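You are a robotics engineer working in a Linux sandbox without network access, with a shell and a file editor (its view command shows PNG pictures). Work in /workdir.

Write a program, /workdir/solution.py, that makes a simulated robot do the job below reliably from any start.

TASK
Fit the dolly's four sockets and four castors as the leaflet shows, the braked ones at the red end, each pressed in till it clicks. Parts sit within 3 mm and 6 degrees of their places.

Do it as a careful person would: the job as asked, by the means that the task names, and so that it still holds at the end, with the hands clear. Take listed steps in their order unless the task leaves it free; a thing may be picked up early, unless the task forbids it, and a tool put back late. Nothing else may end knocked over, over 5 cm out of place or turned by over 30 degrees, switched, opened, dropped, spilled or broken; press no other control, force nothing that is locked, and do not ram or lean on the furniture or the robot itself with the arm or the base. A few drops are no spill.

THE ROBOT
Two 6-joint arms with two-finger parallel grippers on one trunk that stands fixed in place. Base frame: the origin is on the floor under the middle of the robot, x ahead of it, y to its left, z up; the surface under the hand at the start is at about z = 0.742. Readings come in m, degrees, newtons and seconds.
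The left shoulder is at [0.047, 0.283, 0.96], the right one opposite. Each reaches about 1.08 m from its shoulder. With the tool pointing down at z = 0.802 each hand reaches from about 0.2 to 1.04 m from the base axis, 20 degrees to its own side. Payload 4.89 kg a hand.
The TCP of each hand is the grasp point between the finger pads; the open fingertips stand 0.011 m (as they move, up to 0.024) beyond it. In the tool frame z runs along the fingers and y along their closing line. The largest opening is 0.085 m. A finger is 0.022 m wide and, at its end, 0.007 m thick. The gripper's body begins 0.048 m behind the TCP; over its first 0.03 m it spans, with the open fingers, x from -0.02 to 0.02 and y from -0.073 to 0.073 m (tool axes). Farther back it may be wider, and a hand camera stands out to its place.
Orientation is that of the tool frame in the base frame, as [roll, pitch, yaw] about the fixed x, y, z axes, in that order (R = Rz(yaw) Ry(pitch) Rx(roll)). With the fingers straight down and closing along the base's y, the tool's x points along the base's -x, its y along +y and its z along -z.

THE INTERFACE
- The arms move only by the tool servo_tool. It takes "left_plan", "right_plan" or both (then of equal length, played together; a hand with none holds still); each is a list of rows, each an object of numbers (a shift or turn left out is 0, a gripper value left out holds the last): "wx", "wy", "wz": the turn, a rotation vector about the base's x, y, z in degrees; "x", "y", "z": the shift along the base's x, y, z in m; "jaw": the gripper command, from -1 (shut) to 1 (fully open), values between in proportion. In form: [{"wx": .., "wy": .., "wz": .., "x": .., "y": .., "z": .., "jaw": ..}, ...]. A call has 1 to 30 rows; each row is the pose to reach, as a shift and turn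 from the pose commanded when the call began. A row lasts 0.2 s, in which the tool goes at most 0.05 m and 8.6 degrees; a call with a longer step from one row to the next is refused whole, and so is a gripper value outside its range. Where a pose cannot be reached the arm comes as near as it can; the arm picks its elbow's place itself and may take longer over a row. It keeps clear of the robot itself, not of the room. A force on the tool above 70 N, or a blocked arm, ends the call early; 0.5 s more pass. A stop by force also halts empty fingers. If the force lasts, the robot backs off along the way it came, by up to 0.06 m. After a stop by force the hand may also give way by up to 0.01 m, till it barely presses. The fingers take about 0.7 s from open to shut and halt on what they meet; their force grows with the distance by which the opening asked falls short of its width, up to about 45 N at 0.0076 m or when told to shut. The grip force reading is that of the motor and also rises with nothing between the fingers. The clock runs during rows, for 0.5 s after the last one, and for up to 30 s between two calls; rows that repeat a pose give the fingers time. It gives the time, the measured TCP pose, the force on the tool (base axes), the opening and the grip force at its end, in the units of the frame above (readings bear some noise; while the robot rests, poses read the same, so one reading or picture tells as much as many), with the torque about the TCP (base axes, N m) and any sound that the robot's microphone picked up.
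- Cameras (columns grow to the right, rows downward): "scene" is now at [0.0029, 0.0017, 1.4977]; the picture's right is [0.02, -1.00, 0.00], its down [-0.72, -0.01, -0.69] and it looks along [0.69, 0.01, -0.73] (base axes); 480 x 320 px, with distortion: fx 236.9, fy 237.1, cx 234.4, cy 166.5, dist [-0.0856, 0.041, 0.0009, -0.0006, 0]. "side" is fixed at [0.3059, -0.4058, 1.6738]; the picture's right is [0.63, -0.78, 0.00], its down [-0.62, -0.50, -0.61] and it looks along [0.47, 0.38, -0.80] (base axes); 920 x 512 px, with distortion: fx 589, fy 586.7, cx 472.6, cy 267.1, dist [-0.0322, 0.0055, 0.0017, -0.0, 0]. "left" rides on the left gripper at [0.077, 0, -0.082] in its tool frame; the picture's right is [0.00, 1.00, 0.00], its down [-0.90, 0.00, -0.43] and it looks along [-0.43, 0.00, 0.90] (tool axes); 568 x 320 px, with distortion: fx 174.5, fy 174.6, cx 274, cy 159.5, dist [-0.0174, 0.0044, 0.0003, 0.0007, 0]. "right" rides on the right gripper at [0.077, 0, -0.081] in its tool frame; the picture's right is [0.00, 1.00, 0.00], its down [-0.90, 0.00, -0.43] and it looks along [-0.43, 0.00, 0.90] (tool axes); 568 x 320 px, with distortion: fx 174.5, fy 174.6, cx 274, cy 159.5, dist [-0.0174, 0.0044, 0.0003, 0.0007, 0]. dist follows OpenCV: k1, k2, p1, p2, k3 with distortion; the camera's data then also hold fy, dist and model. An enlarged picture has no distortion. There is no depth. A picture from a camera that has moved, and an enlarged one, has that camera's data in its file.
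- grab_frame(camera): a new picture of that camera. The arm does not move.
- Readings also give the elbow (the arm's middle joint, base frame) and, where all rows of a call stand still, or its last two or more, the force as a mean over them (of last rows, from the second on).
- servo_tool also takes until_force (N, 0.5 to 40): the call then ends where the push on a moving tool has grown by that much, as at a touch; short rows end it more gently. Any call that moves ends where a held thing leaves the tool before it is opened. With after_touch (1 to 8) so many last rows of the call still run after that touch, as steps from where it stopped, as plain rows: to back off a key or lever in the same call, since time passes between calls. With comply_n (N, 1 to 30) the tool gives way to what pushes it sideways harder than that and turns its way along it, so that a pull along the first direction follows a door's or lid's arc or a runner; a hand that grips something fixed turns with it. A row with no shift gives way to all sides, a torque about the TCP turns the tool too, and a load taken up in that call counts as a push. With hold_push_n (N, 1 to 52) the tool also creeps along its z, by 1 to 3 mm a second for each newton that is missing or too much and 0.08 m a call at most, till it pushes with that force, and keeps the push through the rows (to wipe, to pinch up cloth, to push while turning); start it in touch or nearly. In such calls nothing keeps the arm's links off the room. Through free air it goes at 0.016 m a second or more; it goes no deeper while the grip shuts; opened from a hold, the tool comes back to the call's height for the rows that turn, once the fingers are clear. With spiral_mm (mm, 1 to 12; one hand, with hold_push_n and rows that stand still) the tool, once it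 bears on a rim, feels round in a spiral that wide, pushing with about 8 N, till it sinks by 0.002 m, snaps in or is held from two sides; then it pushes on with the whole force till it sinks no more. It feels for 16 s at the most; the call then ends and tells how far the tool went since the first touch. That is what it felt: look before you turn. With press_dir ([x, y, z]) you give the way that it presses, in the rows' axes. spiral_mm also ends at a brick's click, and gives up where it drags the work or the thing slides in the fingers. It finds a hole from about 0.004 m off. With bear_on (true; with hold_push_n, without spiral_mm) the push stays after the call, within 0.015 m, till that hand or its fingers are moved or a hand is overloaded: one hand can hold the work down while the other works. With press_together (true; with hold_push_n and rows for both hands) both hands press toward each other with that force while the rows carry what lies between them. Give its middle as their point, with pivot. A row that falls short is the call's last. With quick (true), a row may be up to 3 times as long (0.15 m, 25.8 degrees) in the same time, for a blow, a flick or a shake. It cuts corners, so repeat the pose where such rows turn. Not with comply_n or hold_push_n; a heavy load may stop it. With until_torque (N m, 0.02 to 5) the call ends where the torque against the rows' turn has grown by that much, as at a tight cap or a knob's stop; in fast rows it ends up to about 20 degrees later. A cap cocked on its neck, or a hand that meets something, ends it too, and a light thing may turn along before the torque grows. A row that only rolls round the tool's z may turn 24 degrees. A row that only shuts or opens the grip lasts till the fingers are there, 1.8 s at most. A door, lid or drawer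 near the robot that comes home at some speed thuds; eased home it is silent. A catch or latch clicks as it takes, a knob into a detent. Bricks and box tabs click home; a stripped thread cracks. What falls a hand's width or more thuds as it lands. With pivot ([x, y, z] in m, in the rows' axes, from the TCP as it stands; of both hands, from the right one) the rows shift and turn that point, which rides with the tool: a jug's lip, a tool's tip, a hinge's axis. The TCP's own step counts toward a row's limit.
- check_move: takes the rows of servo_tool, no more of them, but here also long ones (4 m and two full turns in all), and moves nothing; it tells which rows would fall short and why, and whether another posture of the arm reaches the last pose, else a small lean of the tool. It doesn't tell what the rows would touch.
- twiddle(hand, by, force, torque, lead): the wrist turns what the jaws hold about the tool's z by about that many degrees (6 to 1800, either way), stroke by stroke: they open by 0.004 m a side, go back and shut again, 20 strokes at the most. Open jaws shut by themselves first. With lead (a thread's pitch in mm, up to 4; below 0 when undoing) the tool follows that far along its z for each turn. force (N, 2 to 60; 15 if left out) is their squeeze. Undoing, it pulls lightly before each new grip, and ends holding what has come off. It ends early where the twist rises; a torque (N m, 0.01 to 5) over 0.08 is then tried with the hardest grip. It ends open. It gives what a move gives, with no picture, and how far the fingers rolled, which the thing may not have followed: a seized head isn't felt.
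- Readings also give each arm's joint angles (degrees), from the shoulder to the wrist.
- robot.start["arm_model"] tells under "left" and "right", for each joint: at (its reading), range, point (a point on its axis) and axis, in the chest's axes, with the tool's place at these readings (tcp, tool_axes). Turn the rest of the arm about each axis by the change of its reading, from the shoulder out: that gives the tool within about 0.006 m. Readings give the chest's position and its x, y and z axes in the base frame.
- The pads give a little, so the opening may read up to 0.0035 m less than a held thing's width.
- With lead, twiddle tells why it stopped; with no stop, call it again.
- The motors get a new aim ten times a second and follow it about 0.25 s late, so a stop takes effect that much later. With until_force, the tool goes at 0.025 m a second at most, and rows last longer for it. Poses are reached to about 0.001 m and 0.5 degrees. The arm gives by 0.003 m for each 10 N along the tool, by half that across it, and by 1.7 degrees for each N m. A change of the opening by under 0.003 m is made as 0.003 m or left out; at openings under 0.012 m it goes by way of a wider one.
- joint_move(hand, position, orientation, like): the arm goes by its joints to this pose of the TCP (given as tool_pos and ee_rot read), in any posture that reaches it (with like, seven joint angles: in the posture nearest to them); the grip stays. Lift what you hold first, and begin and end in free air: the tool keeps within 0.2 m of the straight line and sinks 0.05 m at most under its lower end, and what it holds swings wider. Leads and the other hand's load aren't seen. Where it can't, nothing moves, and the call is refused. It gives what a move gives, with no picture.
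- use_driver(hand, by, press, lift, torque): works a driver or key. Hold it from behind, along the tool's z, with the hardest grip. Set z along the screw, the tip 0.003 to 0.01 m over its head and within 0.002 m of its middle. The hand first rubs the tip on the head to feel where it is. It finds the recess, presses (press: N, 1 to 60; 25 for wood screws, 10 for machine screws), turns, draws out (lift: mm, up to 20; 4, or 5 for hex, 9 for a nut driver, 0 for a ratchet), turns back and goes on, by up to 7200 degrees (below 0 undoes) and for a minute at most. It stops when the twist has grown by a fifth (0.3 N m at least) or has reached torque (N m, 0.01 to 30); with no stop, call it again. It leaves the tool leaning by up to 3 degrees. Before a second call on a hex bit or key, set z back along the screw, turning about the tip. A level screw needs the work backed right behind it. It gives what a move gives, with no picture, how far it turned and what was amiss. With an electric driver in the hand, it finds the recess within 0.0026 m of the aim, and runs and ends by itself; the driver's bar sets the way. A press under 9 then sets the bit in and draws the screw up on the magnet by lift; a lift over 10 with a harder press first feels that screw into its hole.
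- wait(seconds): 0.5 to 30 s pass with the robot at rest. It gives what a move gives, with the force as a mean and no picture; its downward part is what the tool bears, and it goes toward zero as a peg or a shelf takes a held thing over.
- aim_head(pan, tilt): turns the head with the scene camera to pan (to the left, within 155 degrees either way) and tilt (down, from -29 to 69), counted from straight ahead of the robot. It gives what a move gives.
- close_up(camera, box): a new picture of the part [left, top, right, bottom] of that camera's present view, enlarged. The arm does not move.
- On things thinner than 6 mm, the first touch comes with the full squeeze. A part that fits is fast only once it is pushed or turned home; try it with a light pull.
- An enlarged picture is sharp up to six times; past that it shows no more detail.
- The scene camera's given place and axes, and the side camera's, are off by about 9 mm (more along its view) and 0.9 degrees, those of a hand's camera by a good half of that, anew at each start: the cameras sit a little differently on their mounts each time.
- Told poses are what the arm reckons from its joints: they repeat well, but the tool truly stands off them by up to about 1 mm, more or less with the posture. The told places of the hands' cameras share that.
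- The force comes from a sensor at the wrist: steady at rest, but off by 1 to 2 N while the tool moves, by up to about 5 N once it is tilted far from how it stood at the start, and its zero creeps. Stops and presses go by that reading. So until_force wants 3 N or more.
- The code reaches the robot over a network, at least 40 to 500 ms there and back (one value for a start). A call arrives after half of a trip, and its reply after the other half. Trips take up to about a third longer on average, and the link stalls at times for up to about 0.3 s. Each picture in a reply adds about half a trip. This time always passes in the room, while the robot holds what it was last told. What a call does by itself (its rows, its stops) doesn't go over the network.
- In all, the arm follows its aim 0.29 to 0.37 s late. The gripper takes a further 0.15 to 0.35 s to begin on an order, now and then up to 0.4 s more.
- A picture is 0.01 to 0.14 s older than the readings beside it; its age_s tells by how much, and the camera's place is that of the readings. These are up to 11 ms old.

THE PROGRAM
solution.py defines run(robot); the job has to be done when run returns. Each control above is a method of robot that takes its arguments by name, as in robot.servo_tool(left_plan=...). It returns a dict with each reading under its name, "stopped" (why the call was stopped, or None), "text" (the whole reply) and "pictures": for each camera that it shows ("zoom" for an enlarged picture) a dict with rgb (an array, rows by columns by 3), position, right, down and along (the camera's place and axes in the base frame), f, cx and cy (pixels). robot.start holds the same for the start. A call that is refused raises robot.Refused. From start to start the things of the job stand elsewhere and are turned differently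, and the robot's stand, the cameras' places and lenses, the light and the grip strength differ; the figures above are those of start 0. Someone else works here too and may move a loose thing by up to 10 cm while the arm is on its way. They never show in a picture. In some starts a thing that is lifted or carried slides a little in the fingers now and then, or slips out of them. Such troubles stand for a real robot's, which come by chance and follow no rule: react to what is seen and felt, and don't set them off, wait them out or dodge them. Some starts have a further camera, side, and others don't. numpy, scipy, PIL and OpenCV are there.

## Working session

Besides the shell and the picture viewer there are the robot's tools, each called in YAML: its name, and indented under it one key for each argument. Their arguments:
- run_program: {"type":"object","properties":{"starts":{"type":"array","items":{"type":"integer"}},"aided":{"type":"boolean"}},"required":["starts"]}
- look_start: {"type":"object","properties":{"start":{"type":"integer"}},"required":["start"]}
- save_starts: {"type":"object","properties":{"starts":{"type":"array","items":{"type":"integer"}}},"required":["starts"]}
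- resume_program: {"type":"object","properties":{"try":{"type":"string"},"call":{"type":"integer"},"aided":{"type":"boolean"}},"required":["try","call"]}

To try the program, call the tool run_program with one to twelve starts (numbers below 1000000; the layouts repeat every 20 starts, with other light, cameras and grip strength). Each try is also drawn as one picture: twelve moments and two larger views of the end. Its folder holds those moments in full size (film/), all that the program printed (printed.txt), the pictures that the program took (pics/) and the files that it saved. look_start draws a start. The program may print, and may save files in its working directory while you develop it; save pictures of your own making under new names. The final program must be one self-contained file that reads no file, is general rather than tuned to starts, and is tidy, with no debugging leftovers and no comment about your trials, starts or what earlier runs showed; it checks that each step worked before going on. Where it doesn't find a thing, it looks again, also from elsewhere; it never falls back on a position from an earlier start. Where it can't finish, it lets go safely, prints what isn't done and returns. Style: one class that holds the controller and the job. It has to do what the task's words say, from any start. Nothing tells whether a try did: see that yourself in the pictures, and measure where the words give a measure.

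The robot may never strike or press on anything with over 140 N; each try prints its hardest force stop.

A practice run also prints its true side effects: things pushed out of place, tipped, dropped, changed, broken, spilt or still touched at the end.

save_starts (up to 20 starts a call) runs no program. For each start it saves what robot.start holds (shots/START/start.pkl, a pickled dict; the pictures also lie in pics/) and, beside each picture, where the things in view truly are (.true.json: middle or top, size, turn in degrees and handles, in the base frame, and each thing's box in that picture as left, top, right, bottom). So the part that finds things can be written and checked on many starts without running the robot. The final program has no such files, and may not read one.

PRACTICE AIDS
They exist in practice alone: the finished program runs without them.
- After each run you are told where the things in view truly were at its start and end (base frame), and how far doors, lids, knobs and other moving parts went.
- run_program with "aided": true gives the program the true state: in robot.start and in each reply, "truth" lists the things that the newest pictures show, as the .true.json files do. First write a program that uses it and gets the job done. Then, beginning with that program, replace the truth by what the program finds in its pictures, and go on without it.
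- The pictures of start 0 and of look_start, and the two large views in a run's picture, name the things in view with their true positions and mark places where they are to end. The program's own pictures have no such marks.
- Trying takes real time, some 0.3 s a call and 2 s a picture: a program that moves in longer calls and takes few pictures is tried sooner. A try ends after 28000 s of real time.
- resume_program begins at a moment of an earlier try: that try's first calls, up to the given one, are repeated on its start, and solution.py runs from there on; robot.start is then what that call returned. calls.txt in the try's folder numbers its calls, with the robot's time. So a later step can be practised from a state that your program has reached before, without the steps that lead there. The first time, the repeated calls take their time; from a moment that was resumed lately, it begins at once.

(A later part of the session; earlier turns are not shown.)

```bash
cd /workdir; cat dev/p60_plan.py; sed -n 55,110p runs/019_start116/notes.txt | cut -c1-220
```

```text
    # ------------------------------------------------------------------ choosing grasps

    def grip_lines(self, kind):
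        """Where a part can be pinched: middle (mm), closing axis, width (mm), and depths behind the fingertips (mm) with their costs."""
        x, y, z = np.eye(3)
        if kind == "socket":
            return [((0, 0, 4), y, 28, {7: 0, 11: 0.4, 3.5: 2}), ((0, 0, -15), y, 17.8, {9: 1, 5: 1.5}),
                    ((0, 0, -8), z, 32, {9: 2, 4: 3})]
        return ([((8, 0, 28), y, 28, {20: 0, 12: 0.5, 5: 2})]
                + [(1000 * self.AXLE, self.about(1, turn) @ x, 50, {12: 0.3 + abs(turn) / 40, 6.5: 0.6 + abs(turn) / 40})
                   for turn in range(-45, 46, 15)]
                + [((0, 0, -3.5), self.about(2, turn) @ x, 32, {12: 3}) for turn in range(0, 180, 45)]
                + [((0, 0, -12.5), self.about(2, turn) @ x, 10, {10: 4, 5: 5}) for turn in range(0, 180, 45)])

    def grasp_table(self, kind):
        """Tool poses in a part's frame at which the hand itself stays clear of it, each with those alike by symmetry."""
        shape, rows = self.shapes[kind], []
        spins = self.pose(self.about(2, np.arange(0, 360, 15 if kind == "socket" else 360)))
        for middle, axis, width, depths in self.grip_lines(kind):
            width = width / 1000
            start = self.frame(axis, self.unit(np.cross(axis, [0, 1e-6, 1] if axis[2] == 0 else [0, 1, 0])))
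            rots = start @ self.about(1, np.arange(0, 360, 15))
            if kind != "socket" or axis[2]:
                rots = rots[:1] if kind == "socket" else rots
                rots = np.concatenate([rots, rots @ self.about(2, 180)])
            for depth, cost in depths.items():
                poses = self.backed(self.pose(rots, np.array(middle) / 1000), self.fingertips(width) - depth / 1000)
                free = np.ones(len(poses), bool)
                for spare, back in ((0.0005, 0), (0.003, 0.012), (0.003, 0.025), (0.003, 0.04)):
                    centres, radii = self.hand_balls(width + 2 * spare)
                    gaps = self.distance(shape, self.carry(self.backed(poses, back), centres)) - radii
                    free &= np.all(gaps > np.where(radii > 0.01, 0.002, 0), 1)
                rows += [(spins @ pose, width, cost) for pose in poses[free]]
        poses, widths, costs = map(np.array, zip(*rows))
        firm = (kind != "socket") & (widths == 0.028) & (poses[:, 0, 2, 2] < -0.8)
        return {"poses": poses, "width": widths, "cost": costs, "firm": firm}

    def effort(self, hand, poses):
        """How awkward tool poses are for an arm; infinite where it can't get there and away again."""
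        tilt = self.angle(-poses[..., :3, 2], self.UP)
        able = (tilt < 62) & self.reachable(hand, poses, 2) & self.reachable(hand, self.raised(poses, 0.055), 1)
        return np.where(able, (tilt / 42) ** 2 + 0.6 * ~self.reachable(hand, poses, 12), np.inf)

    def access(self, kind, places, reliefs):
        """For each place of a part, hand and grasp: the cost of gripping it there, the tool's pose and the opening."""
        table = self.grasps[kind]
        tools = places[:, None, None] @ table["poses"]
        costs = np.full((len(self.SIDE),) + tools.shape[:3], np.inf)
        openings = np.zeros(costs.shape)
        for number, hand in enumerate(self.SIDE):
            for width in np.unique(table["width"]):
                index = np.array(np.nonzero((tools[..., 2, 2] < -0.45) & (table["width"] == width)[:, None]))
                effort = self.effort(hand, tools[tuple(index)])
                index, effort = index[:, effort < np.inf], effort[effort < np.inf]
                for relief, (_, spare, extra) in zip(reliefs[::-1], self.FITS[::-1]):
                    for opening, back in ((width, 0), *((width + 2 * spare, back) for back in (0, 0.015, 0.04, 0.07))):
                        free = self.clearance(hand, self.backed(tools[tuple(index)], back), opening, relief) > 0
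                        index, effort = index[:, free], effort[free]
                    costs[number][tuple(index)], openings[number][tuple(index)] = effort + extra, width + 2 * spare
        best = costs.argmin(3)[..., None]
        tools = np.take_along_axis(tools[None], best[..., None, None], 3)[:, :, :, 0]
        return [values.swapaxes(0, 1) for values in (costs.min(3), tools, np.take_along_axis(openings, best, 3)[..., 0])]

    def free_holes(self, thing):
        """The holes that are ready to take a part of this kind and hold no other."""
        castor = thing["kind"] != "socket"
        taken = [self.hole_of(other) for other in self.others(thing)
                 if other["kind"] in self.PARTS and (other["kind"] != "socket") == castor]
        return [hole for hole in range(len(self.HOLES)) if hole not in taken and (not castor or ("socket", hole) in self.fitted)]

    def resting_places(self, kind, heights):
        """Poses in which a part can be laid down on bare parts of the table."""
        cells = np.moveaxis(np.indices(heights.shape), 0, -1) * self.CELL + self.AREA[0]
        bare = (heights < self.TABLE + 0.002) & (self.on_worktop(cells) > 0.01)
        room = np.minimum(cv2.distanceTransform(np.uint8(bare), cv2.DIST_L2, 5) * self.CELL, 0.11)
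        yaws = self.about(2, np.arange(0, 360, 30))
        if kind == "socket":
            rots = np.concatenate([yaws[:1], yaws @ self.about(1, 78)])
        else:
            rots = np.concatenate([yaws @ self.about(0, side) for side in (-90, 90)])
        shape, places = self.shapes[kind], []
        for anchor in ((0.55, 0), (0.62, 0.25), (0.62, -0.25)):
            spot = cells.reshape(-1, 2)[np.argmax(room - 0.15 * np.linalg.norm(cells - anchor, axis=-1))]
            places.append(self.pose(rots, np.c_[spot - (rots @ shape["middle"])[:, :2],
                                                self.TABLE + self.GAP - (shape["corners"] @ rots[:, 2].T).min(0)]))
        return np.concatenate(places)

    def plan(self, thing, detours, aside=False):
        """The first move on the cheapest way of a part to a home, with or without setting it down in between.

        With aside, the move only takes it to a bare place on the table."""
        kind, table, heights = thing["kind"], self.grasps[thing["kind"]], self.heights(thing)
        reliefs = [self.relief(heights, margin, 0.001 + margin / 5) for margin, _, _ in self.FITS]
        holes = [] if aside else [hole for hole in self.free_holes(thing) if hole in self.HOMES[kind]]
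        places, homes = [self.raised(self.home(kind, hole), self.LET_GO[kind]) for hole in holes], len(holes)
        extra = [-1.5 * (hole == self.hole_of(thing)) for hole in holes]
        if detours:
            for hole in self.free_holes(thing) if kind != "socket" and not aside else []:
                for yaw in range(-165, 166, 30):
                    places.append(self.home(kind, hole) @ self.pose(self.about(2, yaw), self.LET_GO[kind] * self.UP))
                    holes.append(hole)
                    extra.append(self.REGRASP + abs(yaw) / 400 + 1.5 * (hole not in self.HOMES[kind]))
            for place in self.resting_places(kind, heights):
                places.append(place)
                holes.append(None)
                extra.append(self.REGRASP + 1)
        costs, tools, openings = self.access(kind, np.array([thing["pose"]] + places), reliefs)
        taking, giving = costs + table["cost"], costs[1:] + np.reshape(extra, (-1, 1, 1))
        giving[:homes] += (kind != "socket") * ~table["firm"] * (self.REGRASP + 4)
        onward = np.where((np.arange(len(places)) < homes) | aside, 0, np.inf)
        for _ in range(3 if detours and not aside else 0):
            onward[homes:] = (taking[1 + homes:] + (giving + onward[:, None, None]).min(0)).min((1, 2))
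        total = taking[0] + giving + onward[:, None, None]
        if not np.isfinite(total).any():
            return {"cost": np.inf}
        place, hand, grasp = np.unravel_index(total.argmin(), total.shape)
        return {"cost": total.min(), "thing": thing, "hand": list(self.SIDE)[hand], "number": grasp,
                "grasp": np.linalg.solve(thing["pose"], tools[0, hand, grasp]), "opening": openings[0, hand, grasp],
                "place": places[place], "place grasp": np.linalg.solve(places[place], tools[1 + place, hand, grasp]),
                "release": openings[1 + place, hand, grasp], "hole": holes[place], "last": place < homes}

    def next_move(self, kind):
        """The best move for any part of a kind; where none can be gripped, one that clears a neighbour away."""
        parts = self.loose(kind)
        neighbours = [other for name in self.PARTS for other in self.loose(name)
                      if any(0 < np.linalg.norm(self.middle(other) - self.middle(part)) < 0.13 for part in parts)]
        for things, detours, aside, limit in ((parts, False, False, 5), (parts, True, False, np.inf),
                                              (parts, True, True, np.inf), (neighbours, True, True, np.inf)):
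            move = min((self.plan(thing, detours, aside) for thing in things), key=lambda move: move["cost"], default=None)
            if move and move["cost"] < limit:
                return move
        raise RuntimeError(f"no {kind} part can be gripped")

 148  428   confirm 0.82 [-0.6  0.2 -0.5] socket [ 0.952  -0.0895  0.7765] tilt 0 yaw 21.3 | err [-0.   0.5 -0.5] tilt 0 yaw -53.0
 150  433       follow stopped in row 8 (right hand): the force on the tool changed by as much as  [] [ 0.9484 -0.0923  0.8184] F [0 0 1] w 0.0
 150  433     press from [ 0.9484 -0.0923  0.8184] F [0 0 1] M [ 0. -0.  0.] w 0.0
 152  436       press  ['heard: snap'] [ 0.9483 -0.0923  0.817 ] F [-5 -2 22] w 0.0
 153  438     pressed True [ 0.9484 -0.0923  0.8172] F [ 0 -1  3] M [ 0.1 -0.   0. ] w 0.0
 154  440 MOVE socket [0.8413 0.4016 0.7572] left cost 11.2 w 0.0178 op 0.04 tilts 45 57 hole None False
 157  452   confirm 0.8 [0.3 0.2 0.1] socket [0.8417 0.4018 0.7574] tilt 180 yaw 92.9 | err [ 0.7 -0.2 -0.6] tilt 180 yaw 32.0
 160  459     took [0.8385 0.3882 0.7779] F [-3  1  1] M [-0.3 -0.2 -0.3] w 0.0177
 164  470   hold 0.73 moved 1.6 mm 0.5 deg socket [0.5514 0.0988 0.8074] tilt 78 yaw 30.0 | err [ 0.4 -0.2 -0.6] tilt 78 yaw 109.0
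 166  475       follow stopped in row 7 (left hand): the force on the tool changed by as much as w [] [0.5332 0.0897 0.7645] F [-3  2  2] w 0.0177
 174  492  examine [0.5525 0.1    0.7544] socket [0.5504 0.1012 0.7532] tilt 78 yaw -64.9 | err [ 0.4 -0.8 -0.8] tilt 78 yaw 107.0
 174  492 MOVE socket [0.5504 0.1012 0.7532] left cost 1.8 w 0.028 op 0.05 tilts 33 45 hole 3 True
 176  501   confirm 0.84 [ 0.1  0.1 -0. ] socket [0.5505 0.1013 0.7532] tilt 78 yaw -65.0 | err [ 0.5 -0.7 -0.8] tilt 78 yaw 107.0
 179  509     took [0.5677 0.1129 0.7705] F [3 0 0] M [ 0.1  0.4 -0.2] w 0.0276
 182  516   hold 0.73 moved 1.1 mm 0.3 deg socket [0.8913 0.0684 0.8355] tilt 1 yaw 21.4 | err [ 0.3 -0.6 -0.5] tilt 1 yaw -30.0
 182  516   settle board 0.75 [-1.   1.8 -0. ] 0.02
 184  520       follow stopped in row 7 (left hand): the force on the tool changed by as much as w [] [0.8857 0.0827 0.824 ] F [2 0 1] w 0.0276
 186  524       follow stopped in row 4 (left hand): the force on the tool changed by as much as w [] [0.8866 0.0828 0.824 ] F [ 2 -1  2] w 0.0276
 188  528       follow stopped in row 4 (left hand): the force on the tool changed by as much as w [] [0.8869 0.0837 0.8243] F [1 0 2] w 0.0276
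 190  531       follow stopped in row 5 (left hand): the force on the tool changed by as much as w [] [0.8849 0.0838 0.8242] F [2 0 1] w 0.0276
 192  535       follow stopped in row 4 (left hand): the force on the tool changed by as much as w [] [0.8844 0.0826 0.8239] F [2 0 1] w 0.0276
 194  538       follow stopped in row 5 (left hand): the force on the tool changed by as much as w [] [0.885  0.0808 0.8237] F [ 2 -1  1] w 0.0276
 196  542       follow stopped in row 5 (left hand): the force on the tool changed by as much as w [] [0.8866 0.0808 0.8179] F [2 0 2] w 0.0265
 199  545   hold 0.42 moved 9.5 mm 5.2 deg socket [0.8871 0.0799 0.8382] tilt 5 yaw 21.4 | err [ 3.1 -7.1 -7.8] tilt 17 yaw -23.0
 199  545   settle board 0.74 [ 0.1 -0.2 -0. ] 0.01
 201  548   hold 0.41 moved 0.4 mm 0.5 deg socket [0.8903 0.0707 0.8376] tilt 1 yaw 21.6 | err [ 3.3 -8.3 -6.4] tilt 22 yaw -22.0
 201  548   settle board 0.74 [ 0.1  0.4 -0. ] 0.01
 203  553       follow stopped in row 8 (left hand): the force on the tool changed by as much as w [] [0.8895 0.0755 0.8187] F [2 0 2] w 0.0265
 205  556       follow stopped in row 5 (left hand): the force on the tool changed by as much as w [] [0.8911 0.0755 0.8184] F [2 0 2] w 0.0265
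 207  560       follow stopped in row 5 (left hand): the force on the tool changed by as much as w [] [0.8905 0.0766 0.8185] F [2 0 2] w 0.0265
 209  564       follow stopped in row 5 (left hand): the force on the tool changed by as much as w [] [0.8885 0.0763 0.8187] F [2 0 1] w 0.0265
 211  567       follow stopped in row 5 (left hand): the force on the tool changed by as much as w [] [0.8884 0.0751 0.8186] F [2 1 2] w 0.0265
 213  571       follow stopped in row 5 (left hand): the force on the tool changed by as much as w [] [0.889  0.0744 0.8186] F [2 0 2] w 0.0265
 215  575       follow stopped in row 5 (left hand): the force on the tool changed by as much as w [] [0.8902 0.0743 0.8187] F [2 0 2] w 0.0265
 217  578       follow stopped in row 5 (left hand): the force on the tool changed by as much as w [] [0.8922 0.0769 0.8184] F [2 0 2] w 0.0265
 219  582       follow stopped in row 5 (left hand): the force on the tool changed by as much as w [] [0.8891 0.0786 0.8185] F [2 0 2] w 0.0265
 221  586       follow stopped in row 5 (left hand): the force on the tool changed by as much as w [] [0.8872 0.0764 0.8185] F [2 0 2] w 0.0265
 223  589       follow stopped in row 4 (left hand): the force on the tool changed by as much as w [] [0.8874 0.0745 0.8184] F [1 0 2] w 0.0265
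 225  593       follow stopped in row 4 (left hand): the force on the tool changed by as much as w [] [0.8902 0.0724 0.8181] F [2 0 2] w 0.0265
 227  596       follow stopped in row 4 (left hand): the force on the tool changed by as much as w [] [0.8917 0.0743 0.8186] F [2 0 2] w 0.0265
Setback: the part does not go into its hole.
 231  608       follow stopped in row 15 (left hand): the force on the tool changed by as much as  [] [0.5341 0.0908 0.7687] F [-1  0  1] w 0.0265
 233  612 SURVEY
 247  646  furn board [ 0.805  -0.0548  0.7637] tilt 0 yaw 21.4 | err [-0.   1.2  0.7] tilt 0 yaw 21.0
 247  646  furn leaflet [ 1.1524 -0.092   0.8745] tilt 0 yaw -3.7
 247  646  furn rack [ 0.8865 -0.3773  0.754 ] tilt 0 yaw -103.9
 247  646  furn pegs [0.8247 0.2636 0.756 ] tilt 0 yaw -15.2
 254  677  examine [0.508 0.072 0.756] socket [0.5065 0.0737 0.7572] tilt 180 yaw 122.3 | err [ 0.5 -1.3 -0.8] tilt 180 yaw -11.0
 254  677 MOVE socket [0.5065 0.0737 0.7572] right cost 11.2 w 0.0178 op 0.04 tilts 45 57 hole None False
 257  694   confirm 0.8 [-1.2  0.8  0.6] socket [0.5054 0.0745 0.7577] tilt 180 yaw 122.3 | err [-0.6 -0.5 -0.3] tilt 180 yaw -11.0
 260  702     took [0.5186 0.0713 0.7786] F [0 0 1] M [-0.1 -0.   0. ] w 0.0179
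 264  714   hold 0.76 moved 0.1 mm 0.9 deg socket [0.6202 0.25   0.808 ] tilt 79 yaw 89.2 | err [-0.8  1.  -1. ] tilt 78 yaw -99.0
 266  719       follow stopped in row 7 (right hand): the force on the tool changed by as much as  [] [0.6199 0.227  0.764 ] F [-2 -2  2] w 0.0179
 276  750  examine [0.6198 0.2503 0.7554] socket [0.6121 0.2462 0.7525] tilt 79 yaw 8.8 | err [ 0.1 -0.8 -0.5] tilt 78 yaw -160.0
 276  750 MOVE socket [0.6121 0.2462 0.7525] left cost 2.2 w 0.028 op 0.05 tilts 19 60 hole 3 True
 279  765   confirm 0.82 [ 0.  0. -0.] socket [0.6121 0.2463 0.7525] tilt 79 yaw 8.9 | err [ 0.1 -0.7 -0.5] tilt 78 yaw -160.0
```

```bash
cd /workdir; sed -n 1,54p runs/019_start116/notes.txt | cut -c1-200; ls runs/019_start116; 
```

```text
   0    0 SURVEY
  14   30  furn board [ 0.7995 -0.0534  0.7637] tilt 0 yaw 21.2 | err [-4.5  2.6  0.7] tilt 0 yaw 21.0
  14   30  furn leaflet [ 1.1424 -0.0899  0.8745] tilt 0 yaw -4.2
  14   30  furn rack [ 0.8801 -0.3746  0.754 ] tilt 0 yaw -104.3
  14   30  furn pegs [0.8332 0.2572 0.756 ] tilt 0 yaw -15.2
  26   66  calib right 0.71 [-0.0027  0.0017 -0.0003] board [ 0.8041 -0.0551  0.7636] tilt 0 yaw 21.5 | err [0.1 0.9 0.6] tilt 0 yaw 21.0
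  39   99  calib left 0.7 [0.0019 0.0018 0.0028] board [ 0.8047 -0.056   0.7633] tilt 0 yaw 21.4 | err [ 0.7 -0.   0.3] tilt 0 yaw 21.0
  39   99  furn board [ 0.8043 -0.0556  0.7637] tilt 0 yaw 21.4 | err [0.3 0.4 0.7] tilt 0 yaw 21.0
  39   99  furn leaflet [ 1.1514 -0.0927  0.8745] tilt 0 yaw -3.7
  39   99  furn rack [ 0.8864 -0.3782  0.754 ] tilt 0 yaw -103.9 | err [0.4 1.8 0. ] tilt 0 yaw -104.0
  39   99  furn pegs [0.8251 0.2627 0.756 ] tilt 0 yaw 74.8 | err [ 0.1 -1.3 -0. ] tilt 0 yaw -105.0
  45  124   settle pegs 0.62 [-0.9  0.8 -0. ] 0.06
  45  124  examine [0.772 0.124 0.756] socket [0.7708 0.12   0.7529] tilt 79 yaw -179.5 | err [-0.2 -0.  -0.1] tilt 78 yaw 141.0
  52  148   settle pegs 0.63 [ 1.1 -0.4 -0. ] 0.22
  52  148  examine [0.872 0.212 0.774] socket [0.8692 0.2113 0.7723] tilt 0 yaw -128.6 | err [ 0.2 -0.7 -0.7] tilt 0 yaw -26.0
  58  168   settle pegs 0.6 [-0.2  0.6 -0. ] 0.14
  58  168  examine [0.84  0.4   0.756] socket [0.8413 0.4016 0.7572] tilt 180 yaw 92.9 | err [ 0.3 -0.4 -0.8] tilt 180 yaw 32.0
  64  189   settle pegs 0.65 [ 0.2 -0.4 -0. ] 0.11
  64  189  examine [0.696 0.284 0.765] socket [0.6945 0.2836 0.7576] tilt 0 yaw 178.3 | err [ 0.5 -0.4 -0.4] tilt 0 yaw -111.0
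  71  215   settle rack 0.8 [-0.7 -1.5 -0. ] 0.07
  71  215  examine [ 0.848 -0.336  0.801] braked [ 0.8411 -0.344   0.7897] tilt 2 yaw -103.9 | err [ 0.1 -0.   0.7] tilt 3 yaw -104.0
  77  236   settle rack 0.95 [-0.4 -0.3 -0. ] 0.04
  77  236  examine [ 0.952 -0.368  0.801] plain [ 0.9439 -0.3615  0.7899] tilt 0 yaw -103.9 | err [-0.1  0.5  0.9] tilt 0 yaw -104.0
  83  256   settle rack 0.76 [-0.7  0.8 -0. ] 0.04
  83  256  examine [ 0.9   -0.528  0.756] braked [ 0.9079 -0.5129  0.7561] tilt 91 yaw 86.1 | err [0.9 0.1 0.1] tilt 90 yaw 86.0
  89  278  examine [ 0.596 -0.324  0.756] plain [ 0.624  -0.3268  0.7568] tilt 92 yaw -130.4 | err [-1.   1.2 -0.2] tilt 92 yaw -131.0
  89  278 MOVE socket [0.8692 0.2113 0.7723] left cost 0.0 w 0.028 op 0.05 tilts 0 0 hole 0 True
  92  296   confirm 0.8 [0.2 0.1 0. ] socket [0.8693 0.2114 0.7723] tilt 0 yaw -128.6 | err [ 0.3 -0.6 -0.7] tilt 0 yaw -26.0
  95  304     took [0.8697 0.2115 0.8019] F [1 0 0] M [0.  0.1 0. ] w 0.0271
  99  315   hold 0.75 moved 0.9 mm 0.2 deg socket [ 0.7195 -0.1819  0.8377] tilt 0 yaw 21.6 | err [ 0.5 -0.9 -0.3] tilt 0 yaw 125.0
  99  315   settle board 0.71 [ 0.2 -0.5 -0. ] 0.14
 101  320     inserted [ 0.7188 -0.1798  0.8167] F [0 0 0] M [-0.   0.1  0. ] w 0.0269
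 105  326   confirm 0.85 [-0.1 -0.3  0.4] socket [ 0.7188 -0.1809  0.7774] tilt 0 yaw 21.4 | err [0.8 0.1 0.4] tilt 0 yaw 126.0
 107  331       follow stopped in row 8 (left hand): the force on the tool changed by as much as w [] [ 0.719  -0.1806  0.8174] F [1 0 2] w 0.0
 107  331     press from [ 0.719  -0.1806  0.8174] F [1 0 2] M [-0.   0.2  0. ] w 0.0
 110  336       press  ['heard: snap'] [ 0.7191 -0.1805  0.816 ] F [-6  6 32] w 0.0
 111  338     pressed True [ 0.7192 -0.1805  0.8161] F [1 0 1] M [-0.1  0.2  0. ] w 0.0
 112  340 MOVE socket [0.6945 0.2836 0.7576] left cost 0.0 w 0.028 op 0.05 tilts 0 0 hole 1 True
 114  347   confirm 0.81 [-0.2 -0.1 -0. ] socket [0.6944 0.2835 0.7575] tilt 0 yaw 178.3 | err [ 0.4 -0.5 -0.5] tilt 0 yaw -111.0
 117  354     took [0.6938 0.2837 0.7873] F [1 0 0] M [0.  0.2 0. ] w 0.0271
 120  363   hold 0.75 moved 2.1 mm 0.4 deg socket [ 0.6575 -0.0235  0.8385] tilt 0 yaw 21.3 | err [-0.5 -1.5 -1.5] tilt 0 yaw 95.0
 120  363   settle board 0.71 [ 0.1  0.4 -0. ] 0.03
 122  368     inserted [ 0.6581 -0.0206  0.8163] F [-2  0  0] M [-0.1  0.2  0. ] w 0.0269
 126  373   confirm 0.87 [ 0.1 -0.4  0.4] socket [ 0.6574 -0.0224  0.7774] tilt 0 yaw 21.3 | err [ 0.4 -0.4  0.4] tilt 0 yaw 96.0
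 128  378       follow stopped in row 8 (left hand): the force on the tool changed by as much as w [] [ 0.6574 -0.0226  0.8173] F [1 0 0] w 0.0
 128  378     press from [ 0.6574 -0.0226  0.8173] F [1 0 0] M [-0.   0.2  0. ] w 0.0
 130  381       press  ['heard: snap'] [ 0.6576 -0.0224  0.816 ] F [-4  5 26] w 0.0
 131  383     pressed True [ 0.6577 -0.0224  0.8161] F [1 0 0] M [0.1 0.1 0. ] w 0.0
 132  385 MOVE socket [0.7708 0.12   0.7529] left cost 2.2 w 0.028 op 0.05 tilts 19 60 hole 2 True
 134  388   confirm 0.69 [ 0.1 -0.2  0.1] socket [0.771  0.1197 0.7529] tilt 78 yaw -179.3 | err [-0.  -0.3 -0.1] tilt 78 yaw 141.0
 137  396     took [0.7711 0.137  0.7713] F [2 0 0] M [ 0.   0.2 -0. ] w 0.0269
 141  407   hold 0.77 moved 0.4 mm 0.2 deg socket [ 0.9511 -0.0891  0.8369] tilt 0 yaw 21.1 | err [ 0.1 -0.1 -0.1] tilt 0 yaw -53.0
 141  407   settle board 0.83 [ 0.7  0.1 -0. ] 0.12
 143  412     inserted [ 0.9471 -0.0763  0.8074] F [2 0 1] M [ 0.2  0.3 -0.2] w 0.0269
calls.txt
film
film.png
log.pkl
marks.pkl
notes.txt
pics
printed.txt
solution.py
```

```bash
cd /workdir; sed -n 110,290p runs/019_start116/notes.txt | cut -c1-200 | sed 's/follow stopped in row . (left hand): the force on the tool changed by as much as w/STOP/' | grep -v furn | head -130
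```

```text
 279  765   confirm 0.82 [ 0.  0. -0.] socket [0.6121 0.2463 0.7525] tilt 79 yaw 8.9 | err [ 0.1 -0.7 -0.5] tilt 78 yaw -160.0
 282  773     took [0.6093 0.2633 0.7708] F [1 0 1] M [ 0.1  0.1 -0. ] w 0.0269
 285  781   hold 0.78 moved 0.4 mm 0.7 deg socket [0.8902 0.0696 0.8366] tilt 1 yaw 21.2 | err [ 0.2 -1.4 -0.4] tilt 0 yaw 81.0
 285  781   settle board 0.77 [-1.7  1.4 -0. ] 0.27
 287  786       STOP [] [0.8809 0.0827 0.8203] F [0 0 2] w 0.0269
 289  790       STOP [] [0.8817 0.0831 0.8204] F [0 0 3] w 0.0269
 291  793       STOP [] [0.8816 0.0839 0.8203] F [1 0 3] w 0.0269
 293  797       STOP [] [0.8794 0.0837 0.8204] F [0 0 3] w 0.0269
 295  800       STOP [] [0.8799 0.0824 0.8202] F [1 0 3] w 0.0269
 297  804       STOP [] [0.8797 0.0816 0.8201] F [0 1 2] w 0.0269
 299  807       STOP [] [0.8815 0.0813 0.8202] F [0 1 2] w 0.0269
 302  811   hold 0.79 moved 0.4 mm 0.4 deg socket [0.8898 0.0705 0.837 ] tilt 1 yaw 21.4 | err [ 0.8 -1.5 -0. ] tilt 1 yaw 82.0
 302  811   settle board 0.79 [-0.1  0.  -0. ] 0.02
 304  816       STOP [] [0.8801 0.0823 0.8199] F [0 1 2] w 0.0269
 306  819       STOP [] [0.882  0.0834 0.82  ] F [1 1 3] w 0.0269
 308  823       STOP [] [0.8807 0.0842 0.82  ] F [0 0 2] w 0.0269
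 310  826       STOP [] [0.8796 0.0841 0.8201] F [1 0 2] w 0.0269
 312  830       STOP [] [0.8797 0.0824 0.8199] F [0 1 2] w 0.0269
 314  833       STOP [] [0.8798 0.0817 0.8199] F [0 0 3] w 0.0269
 316  837       STOP [] [0.8814 0.0811 0.8198] F [0 0 2] w 0.0269
 318  840       STOP [] [0.8826 0.0846 0.82  ] F [0 0 3] w 0.0269
 320  844       STOP [] [0.8807 0.0858 0.8199] F [1 1 2] w 0.0269
 322  848       STOP [] [0.8775 0.0841 0.8199] F [1 0 2] w 0.0269
 324  851       STOP [] [0.8786 0.0823 0.82  ] F [1 0 3] w 0.0269
 326  855       STOP [] [0.8808 0.0798 0.8197] F [1 1 3] w 0.0269
 328  858       STOP [] [0.8828 0.0811 0.8196] F [1 1 2] w 0.0269
Setback: the part does not go into its hole.
 334  875 SURVEY
 355  937  examine [0.548 0.1   0.756] socket [0.5537 0.102  0.753 ] tilt 79 yaw -74.3 | err [-0.3 -1.  -0. ] tilt 78 yaw -48.0
 355  937 MOVE socket [0.5537 0.102  0.753 ] left cost 3.3 w 0.028 op 0.044 tilts 20 60 hole 3 True
 357  946   confirm 0.84 [ 0.1  0.2 -0. ] socket [0.5539 0.1023 0.753 ] tilt 79 yaw -74.3 | err [-0.1 -0.7 -0. ] tilt 78 yaw -48.0
 360  954     took [0.5379 0.0956 0.7715] F [-1  1  1] M [-0.1 -0.1 -0. ] w 0.0276
 363  961   hold 0.76 moved 1.2 mm 0.6 deg socket [0.8893 0.0698 0.8358] tilt 1 yaw 21.5 | err [ 0.3 -1.2 -0.2] tilt 0 yaw 75.0
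 363  961   settle board 0.77 [-1.7  1.6 -0. ] 0.22
 365  966       STOP [] [0.8805 0.0835 0.8207] F [0 0 2] w 0.0276
 367  969       STOP [] [0.8814 0.084  0.8211] F [1 1 3] w 0.0276
 369  973       STOP [] [0.8809 0.085  0.8208] F [1 0 2] w 0.0276
 371  976       STOP [] [0.8797 0.0847 0.8208] F [1 0 3] w 0.0276
 373  980       STOP [] [0.8785 0.0836 0.8209] F [0 1 2] w 0.0276
 375  983       STOP [] [0.8793 0.0824 0.8206] F [1 0 4] w 0.0276
 377  987       STOP [] [0.8813 0.0826 0.8207] F [0 0 3] w 0.0276
 380  990   hold 0.77 moved 0.5 mm 0.8 deg socket [0.8882 0.0715 0.837 ] tilt 1 yaw 21.1 | err [ 0.2 -1.5 -1. ] tilt 2 yaw 75.0
 380  990   settle board 0.77 [-0.2  0.1 -0. ] 0.02
 382  995       STOP [] [0.8806 0.0838 0.8204] F [0 1 3] w 0.0276
 384  998       STOP [] [0.8813 0.0836 0.8206] F [1 1 2] w 0.0276
 386 1002       STOP [] [0.8808 0.0856 0.8205] F [0 1 2] w 0.0276
 388 1006       STOP [] [0.8788 0.0852 0.8203] F [0 1 2] w 0.0276
 390 1009       STOP [] [0.8788 0.0844 0.8204] F [0 1 3] w 0.0276
 392 1012       STOP [] [0.8789 0.0824 0.8203] F [1 0 2] w 0.0271
 394 1016       STOP [] [0.8805 0.0826 0.82  ] F [1 1 2] w 0.0271
 396 1020       STOP [] [0.8821 0.0858 0.8206] F [0 1 2] w 0.0271
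 398 1023       STOP [] [0.88   0.0867 0.8201] F [0 1 3] w 0.0271
 400 1027       STOP [] [0.877  0.0855 0.8203] F [0 0 3] w 0.0271
 402 1030       STOP [] [0.8769 0.0829 0.8204] F [0 1 3] w 0.0271
 404 1034       STOP [] [0.8804 0.0813 0.8202] F [1 0 3] w 0.0271
 406 1037       STOP [] [0.8824 0.0825 0.8198] F [1 0 2] w 0.0271
Setback: the part does not go into its hole.
 412 1054 SURVEY
 433 1119  examine [0.548 0.096 0.756] socket [0.5513 0.1003 0.7533] tilt 78 yaw -142.1 | err [ 0.3 -0.7 -0.7] tilt 78 yaw -50.0
 433 1119 MOVE socket [0.5513 0.1003 0.7533] left cost 1.8 w 0.028 op 0.05 tilts 33 45 hole 3 True
 435 1128   confirm 0.84 [ 0.2  0.4 -0. ] socket [0.5514 0.1006 0.7533] tilt 78 yaw -142.2 | err [ 0.4 -0.4 -0.7] tilt 78 yaw -50.0
 438 1137     took [0.5331 0.0901 0.7698] F [-2  2  2] M [-0.3 -0.1 -0.2] w 0.0276
 441 1144   hold 0.73 moved 0.9 mm 0.3 deg socket [0.8904 0.0683 0.8364] tilt 0 yaw 21.4 | err [ 0.4 -0.7 -0.6] tilt 1 yaw 102.0
 441 1144   settle board 0.74 [-1.4 -0.  -0. ] 0.28
 443 1149       STOP [] [0.8787 0.0745 0.8241] F [-1  1  2] w 0.0276
 445 1152       STOP [] [0.8805 0.0743 0.8229] F [0 1 1] w 0.0276
 447 1156       STOP [] [0.8789 0.076  0.8242] F [0 1 2] w 0.0276
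 449 1160       STOP [] [0.8781 0.0762 0.8239] F [-1  1  2] w 0.0276
 451 1163       STOP [] [0.8772 0.0748 0.824 ] F [-1  1  3] w 0.0276
 453 1167       STOP [] [0.8781 0.073  0.8239] F [-1  2  2] w 0.0276
 455 1170     inserted [0.8802 0.0738 0.8111] F [-1  1  2] M [-0.   0.2 -0. ] w 0.0276
 459 1177   confirm 0.82 [ 0.7 -0.3  0.4] socket [0.8901 0.0688 0.7774] tilt 0 yaw 21.5 | err [ 0.1 -0.2  0.4] tilt 0 yaw 105.0
 461 1182       STOP [] [0.886  0.0712 0.819 ] F [0 1 1] w 0.0
 461 1182     press from [0.886  0.0712 0.819 ] F [0 1 1] M [-0.1  0.1 -0. ] w 0.0
 463 1185       press  ['heard: snap'] [0.8857 0.0711 0.8177] F [-6  2 24] w 0.0
 464 1187     pressed True [0.8858 0.0711 0.8179] F [0 0 1] M [-0.   0.1  0. ] w 0.0
 465 1188 MOVE braked [ 0.8411 -0.344   0.7897] right cost 0.5 w 0.028 op 0.05 tilts 2 0 hole 0 True
 468 1199   confirm 0.77 [0.2 0.3 0. ] braked [ 0.8411 -0.3437  0.7896] tilt 2 yaw -103.9 | err [0.1 0.3 0.6] tilt 3 yaw -104.0
 471 1207     took [ 0.8438 -0.3321  0.8065] F [0 0 0] M [ 0.  0. -0.] w 0.0281
 474 1214   hold 0.69 moved 2.2 mm 1.9 deg braked [ 0.736  -0.1741  0.8674] tilt 2 yaw 21.0 | err [-1.  -1.1  2.4] tilt 2 yaw 21.0
 474 1214   settle board 0.65 [1.  0.9 0. ] 0.28
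 476 1219       follow stopped in row 7 (right hand): the force on the tool changed by as much as  [] [ 0.7255 -0.1762  0.8496] F [ 0 -1 -1] w 0.0281
 478 1222       follow stopped in row 4 (right hand): the force on the tool changed by as much as  [] [ 0.727  -0.1754  0.8514] F [ 0 -1  0] w 0.0281
 480 1226       follow stopped in row 4 (right hand): the force on the tool changed by as much as  [] [ 0.726  -0.1739  0.8522] F [1 0 0] w 0.0281
 482 1229       follow stopped in row 4 (right hand): the force on the tool changed by as much as  [] [ 0.7251 -0.1738  0.852 ] F [0 0 0] w 0.0281
 484 1233       follow stopped in row 5 (right hand): the force on the tool changed by as much as  [] [ 0.7252 -0.1762  0.849 ] F [ 0 -1 -2] w 0.0281
 486 1237     inserted [ 0.7248 -0.1766  0.8359] F [1 0 0] M [-0.   0.1  0. ] w 0.0281
 487 1238       follow stopped in row 3 (right hand): the force on the tool changed by as much as  [] [ 0.725  -0.1765  0.8358] F [1 0 1] w 0.0281
 487 1238     press from [ 0.725  -0.1765  0.8358] F [1 0 1] M [0. 0. 0.] w 0.0281
 489 1242       press  ['heard: snap'] [ 0.7251 -0.1769  0.8343] F [-7 -3 27] w 0.0281
 490 1244     pressed True [ 0.7251 -0.1769  0.8343] F [1 0 1] M [-0.  0.  0.] w 0.0281
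 492 1247 MOVE braked [ 0.9079 -0.5129  0.7561] right cost 16.0 w 0.05 op 0.059 tilts 4 0 hole None False
 494 1253   confirm 0.72 [ 0.1 -0.2  0.1] braked [ 0.908  -0.513   0.7561] tilt 91 yaw 86.3 | err [1.  0.  0.1] tilt 90 yaw 86.0
 497 1261     took [ 0.9237 -0.5159  0.771 ] F [1 0 0] M [-0.   0.1  0. ] w 0.0497
 500 1269   hold 0.75 moved 0.7 mm 0.7 deg braked [0.5501 0.1003 0.8119] tilt 89 yaw -150.8 | err [ 0.1  1.3 -0.1] tilt 89 yaw -151.0
 502 1274       follow stopped in row 7 (right hand): the force on the tool changed by as much as  [] [0.5439 0.1152 0.7722] F [0 0 0] w 0.0497
 511 1298  examine [0.5497 0.0999 0.7574] braked [0.55   0.0959 0.7559] tilt 90 yaw -147.1 | err [-0.  -0.1 -0.1] tilt 90 yaw -147.0
 511 1298 MOVE braked [0.55   0.0959 0.7559] left cost 8.7 w 0.05 op 0.066 tilts 31 60 hole 1 False
 513 1312   confirm 0.79 [-0.1  0.3 -0. ] braked [0.5499 0.0964 0.7559] tilt 91 yaw -147.3 | err [-0.1  0.4 -0.1] tilt 90 yaw -147.0
 516 1321     took [0.5389 0.1177 0.769 ] F [2 1 1] M [ 0.   0.3 -0.1] w 0.0499
 519 1329   hold 0.69 moved 1.0 mm 1.8 deg braked [ 0.6728 -0.0097  0.8681] tilt 2 yaw 36.5 | err [-0.2 -0.7  0.1] tilt 3 yaw 36.0
 519 1329   settle board 0.55 [-5.2  1.8 -0. ] 0.22
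 521 1332   hold 0.71 moved 0.4 mm 0.3 deg braked [ 0.6677 -0.0085  0.8688] tilt 0 yaw 36.6 | err [-0.3 -0.5  0.8] tilt 1 yaw 36.0
 521 1332   settle board 0.62 [ 1.  -0.1 -0. ] 0.1
 523 1337       STOP [] [0.6594 0.0007 0.8584] F [2 1 2] w 0.0499
 525 1340       STOP [] [0.6607 0.0005 0.8583] F [1 0 2] w 0.0499
 527 1344       STOP [] [0.6597 0.0016 0.8584] F [2 0 3] w 0.0499
 529 1347       STOP [] [0.6587 0.0026 0.8584] F [1 0 2] w 0.0499
 531 1351       STOP [] [0.6578 0.0001 0.8583] F [1 0 2] w 0.0499
 533 1354       STOP [] [ 0.6587 -0.0007  0.8582] F [2 0 2] w 0.0499
 535 1358       STOP [] [ 0.6603 -0.0006  0.8584] F [2 0 2] w 0.0499
 538 1361   hold 0.68 moved 0.5 mm 0.9 deg braked [ 0.6689 -0.0077  0.8685] tilt 1 yaw 36.1 | err [-0.1 -0.7  0.5] tilt 1 yaw 36.0
 538 1361   settle board 0.64 [ 0.3  0.5 -0. ] 0.21
 540 1366       STOP [] [0.6596 0.0017 0.8581] F [1 0 3] w 0.0499
 542 1369       STOP [] [0.6609 0.002  0.858 ] F [2 0 3] w 0.0499
 544 1373       STOP [] [0.6599 0.0031 0.8582] F [2 0 3] w 0.0499
 546 1376       STOP [] [0.6583 0.0032 0.8579] F [1 1 2] w 0.0499
 548 1380       STOP [] [0.658  0.0018 0.8578] F [2 0 2] w 0.0499
 550 1383       STOP [] [0.6589 0.0008 0.8581] F [1 1 2] w 0.0499
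 552 1387       STOP [] [0.6601 0.0006 0.8579] F [2 1 3] w 0.0499
 554 1390       STOP [] [0.6617 0.0033 0.8582] F [2 1 3] w 0.0499
 556 1394       STOP [] [0.6589 0.0042 0.8579] F [2 0 2] w 0.0499
 558 1397       STOP [] [0.6571 0.0032 0.8581] F [2 1 2] w 0.0499
 560 1400       STOP [] [0.6565 0.0012 0.8578] F [2 0 2] w 0.0499
 562 1404       STOP [] [ 0.6592 -0.0014  0.8579] F [ 2 -1  3] w 0.0499
 564 1407       STOP [] [0.6619 0.0007 0.8579] F [1 0 3] w 0.0499
Setback: the part does not go into its hole.
 568 1422       follow stopped in row 16 (left hand): the force on the tool changed by as much as  [] [0.5405 0.1267 0.7694] F [1 1 1] w 0.0499
 570 1426 SURVEY
 590 1483  examine [0.544 0.132 0.756] braked [0.5494 0.1028 0.7558] tilt 90 yaw -149.6 | err [ 0.4 -0.2 -0.2] tilt 90 yaw -150.0
```

```bash
cd /workdir; cat dev/off.py; cat dev/p20_fit.py
```

```text
import numpy as np, cv2, pickle, glob, sys, time, json
from scipy.spatial.transform import Rotation
sys.path.insert(0,'/workdir')
np.set_printoptions(precision=4,suppress=True,linewidth=170)
from core import DollyJob
def mk(start=0):
    class R: pass
    R.Refused=KeyError;R.start=pickle.load(open(f'/workdir/shots/{start%20}/start.pkl','rb'));return DollyJob(R)
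def views(d,run):
    L=pickle.load(open(f'/workdir/runs/{run}/log.pkl','rb'))
    F=sorted(glob.glob(f'/workdir/runs/{run}/pics/*_zoom.png'));F=F[len(F)-len(L):]
    for v,f in zip(L,F):
        rgb=cv2.imread(f)[...,::-1].astype('f4')
        v['image']=cv2.GaussianBlur(rgb,(0,0),.7);v['screens']=[(d.hand_shape(v['width']),v['tool'])] if 'tool' in v else []
    return L
def draw(d,items,view,screens=(),k=1):
    im=cv2.resize(np.clip(view['image'],0,255).astype('u1'),None,fx=k,fy=k,interpolation=cv2.INTER_CUBIC)
    for shape,pose in items:
        o=d.outline(shape,pose,view,screens)
        for p in o[1]: cv2.circle(im,tuple(int(round(16*((v+.5)*k-.5))) for v in p),14 if k>1 else 10,(0,255,255),-1,cv2.LINE_AA,4)
    cv2.putText(im,str(view.get('n','')),(2,12),0,.45,(255,0,255))
    return im
def sheet(ims,out,cols):
    H=max(i.shape[0] for i in ims);W=max(i.shape[1] for i in ims)
    M=np.zeros((H*((len(ims)+cols-1)//cols),W*cols,3),'u1')
    for k,i in enumerate(ims): M[k//cols*H:k//cols*H+i.shape[0],k%cols*W:k%cols*W+i.shape[1]]=i
    cv2.imwrite(out,M[...,::-1])
    # ------------------------------------------------------------------ fitting shapes to edges in pictures

    def camera_pose(self, view):
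        return view["told"] @ self.mount[view["camera"]]

    def project(self, view, points):
        """Pixels and depths of points in the base frame."""
        camera = self.camera_pose(view)
        local = (points - camera[:3, 3]) @ camera[:3, :3]
        depth = np.maximum(local[..., 2:], 1e-3)
        return local[..., :2] / depth * view["f"] + view["centre"], depth[..., 0]

    def open_edges(self, shape, eye):
        """The edge points of a shape that show from an eye in its own frame, their directions and their weights."""
        sights = self.unit(eye - shape["points"])
        facing = np.sum(shape["faces"] * sights, -1)
        rim = (facing[0] > 0) != (facing[1] > 0)
        weight = shape["length"] * np.linalg.norm(np.cross(shape["along"], sights), axis=1) * np.where(rim, 1, 0.4)
        shown = rim | (shape["crease"] & (facing.min(0) > 0.1))
        shown[shown] = self.pierce(shape, shape["points"][shown], [eye], 2e-4).min(1) > 1
        return shape["points"][shown], shape["along"][shown], weight[shown]

    def outline(self, shape, pose, view, screens):
        """The edge points of a shape that a picture must show: places, pixels, normals in the picture, depths, weights."""
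        eye = self.camera_pose(view)[:3, 3]
        points, along, weight = self.open_edges(shape, (eye - pose[:3, 3]) @ pose[:3, :3])
        points = self.carry(pose, points)
        pixels, depth = self.project(view, points)
        keep = np.all((pixels > 4) & (pixels < view["size"] - 5), 1) & (depth > self.NEAR)
        for other, at in view["screens"] + list(screens):
            if keep.any():
                inverse = np.linalg.inv(at)
                keep[keep] = self.pierce(other, self.carry(inverse, points[keep]), self.carry(inverse, [eye]), 2e-4).min(1) > 1
        step = self.project(view, points + 1e-4 * along @ pose[:3, :3].T)[0] - pixels
        return [values[keep] for values in (points, pixels, self.unit(step) @ [[0, 1], [-1, 0]], depth, weight)]

    @staticmethod
    def nearest_edges(view, pixels, normals, reach):
        """Offset along each normal to the likeliest edge within reach (pixels), and how clear that edge is."""
        span = int(reach) + 3
        steps = np.arange(-span, span + 1, dtype=np.float32)
        lines = pixels[:, None] + steps[:, None] * normals[:, None]
        aside = 1.5 * normals[:, None] @ [[0, 1], [-1, 0]]
        profile = sum(cv2.remap(view["image"], (lines + side * aside).astype(np.float32), None, cv2.INTER_LINEAR,
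                                borderMode=cv2.BORDER_REPLICATE) for side in (-1, 0, 1)) / 3
        slope = np.linalg.norm(profile[:, 2:] - profile[:, :-2], axis=2)
        before, here, after = slope[:, :-2], slope[:, 1:-1], slope[:, 2:]
        contrast = here / (profile[:, 2:-2].mean(2) + 40)
        clear = contrast ** 2 / (contrast ** 2 + 0.12 ** 2) * ((here >= before) & (here > after))
        best = np.argmax(clear * contrast ** 0.25 * np.exp(-(steps[2:-2] / reach) ** 2), 1)
        before, here, after, clear = (a[np.arange(len(best)), best] for a in (before, here, after, clear))
        return steps[2:-2][best] + np.clip(0.5 * (before - after) / np.minimum(before - 2 * here + after, -1e-6), -1, 1), clear

    @staticmethod
    def edge_field(view, blur):
        """How clearly an edge runs by each pixel, as a vector at twice the angle of its normal."""
        image = view["image"]
        gx, gy = (cv2.Sobel(image, cv2.CV_32F, *order) / (4 * image.mean(2, keepdims=True) + 160) for order in ((1, 0), (0, 1)))
        xx, yy, xy = (gx * gx).sum(2), (gy * gy).sum(2), (gx * gy).sum(2)
        return cv2.GaussianBlur(np.dstack([xx - yy, 2 * xy]) / (xx + yy + 0.2 ** 2)[..., None], (0, 0), blur)

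    def best_shift(self, view, pixels, normals, weight, reach):
        """The shift within reach (pixels) that lays an outline best on like-directed edges."""
        step = max(reach / 12, 1.0)
        field = self.edge_field(view, 0.7 * step)
        grid = np.arange(-reach, reach + 1e-6, step)
        shifts = np.stack(np.meshgrid(grid, grid), -1).reshape(-1, 2)
        seen = cv2.remap(field, (shifts[:, None] + pixels).astype(np.float32), None, cv2.INTER_LINEAR)
        wanted = np.c_[normals[:, 0] ** 2 - normals[:, 1] ** 2, 2 * normals[:, 0] * normals[:, 1]] * weight[:, None]
        return shifts[np.argmax(np.einsum("spk,pk->s", seen, wanted))]

    def fit(self, shape, pose, views, spread, reaches=(4, 3, 2, 1.2, 0.8, 0.6), screens=(), axes=np.eye(3), search=0,
            calibrate=False):
        """Pulls a shape onto the edges in the views. Gives its pose and the share of its outline that is borne out.

        spread is how far it may shift (m) and turn (degrees) along the axes; reaches (mm) is how far edges are
        sought in each round. Each view may shift a little as the arm errs; with calibrate the camera's seat is
        found as well."""
        views = [dict(view) for view in views]
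        prior = np.concatenate([spread[:3], np.radians(spread[3:]), self.MOUNT_SPREAD * (1 if calibrate else 1e-4),
                                np.full(3 * len(views), self.ARM_ERROR if len(views) > 1 else 1e-6), [self.SIZE_ERROR]]) ** -2.0
        total = np.zeros(len(prior))
        borne = 0
        for done, reach in enumerate(reaches):
            middle = self.carry(pose, [shape["middle"]])[0]
            rows, misses, sigmas, weights, expected = [], [], [], [], 1e-9
            for number, view in enumerate(views):
                points, pixels, normals, depth, weight = self.outline(shape, pose, view, screens)
                if len(points) < 5:
                    continue
                camera = self.camera_pose(view)
                pitch = depth / view["f"]
                shift = np.zeros(2)
                if search and done < 2:
                    shift = self.best_shift(view, pixels, normals, weight, search / 1000 / pitch.mean() / (1 + done))
                offset, clear = self.nearest_edges(view, pixels + shift, normals, max(reach / 1000 / pitch.mean(), 2))
                offset = offset + normals @ shift
                own = np.c_[normals, -np.sum(normals * (pixels - view["centre"]), 1) / view["f"]]
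                push = own @ camera[:3, :3].T
                row = np.zeros((len(points), len(prior)))
                row[:, :3], row[:, 3:6] = push @ axes, np.cross(points - middle, push) @ axes
                row[:, 6:9], row[:, 9:12] = -own, -np.cross((points - camera[:3, 3]) @ camera[:3, :3], own)
                row[:, 12 + 3 * number:15 + 3 * number] = -push
                row[:, -1] = np.sum(push * (points - points.mean(0)), 1)
                rows.append(row)
                misses.append(offset * pitch)
                sigmas.append(np.hypot(0.6 * pitch, 2e-4))
                weights.append(weight * clear)
                expected += weight.sum()
            if not rows:
                return pose, 0.0
            rows, misses, sigmas, weights = map(np.concatenate, (rows, misses, sigmas, weights))
            step = np.zeros(len(prior))
            for tight in ((4, 1, 0.5, 0.3) if search and done < 2 else (0.5, 0.3, 0.2, 0.2)):
                scale = np.maximum(sigmas, tight * reach / 1000)
                trust = weights / 0.004 / (scale ** 2 + (misses - rows @ step) ** 2)
                step = np.linalg.solve(rows.T @ (rows * trust[:, None]) + np.diag(prior),
                                       rows.T @ (trust * misses) - prior * total)
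            total[:-1] += step[:-1]
            borne = np.sum(weights * np.exp(-((misses - rows @ step) / (2 * sigmas)) ** 2)) / expected
            spin = self.turn(axes @ step[3:6])
            pose = self.pose(spin, middle + axes @ step[:3] - spin @ middle) @ pose
            for number, view in enumerate(views):
                view["told"] = self.pose(pos=step[12 + 3 * number:15 + 3 * number]) @ view["told"]
            if calibrate:
                name = views[0]["camera"]
                self.mount[name] = self.mount[name] @ self.pose(self.turn(step[9:12]), step[6:9])
        return pose, borne

    def view_of(self, camera, picture):
        """A picture made ready for fitting."""
        rgb = np.asarray(picture["rgb"], np.float32)
        return {"camera": camera, "told": self.told_pose(picture),
                "f": picture["f"], "centre": np.array([picture["cx"], picture["cy"]]),
                "size": np.array(rgb.shape[1::-1]), "image": cv2.GaussianBlur(rgb, (0, 0), 0.7), "screens": []}
```

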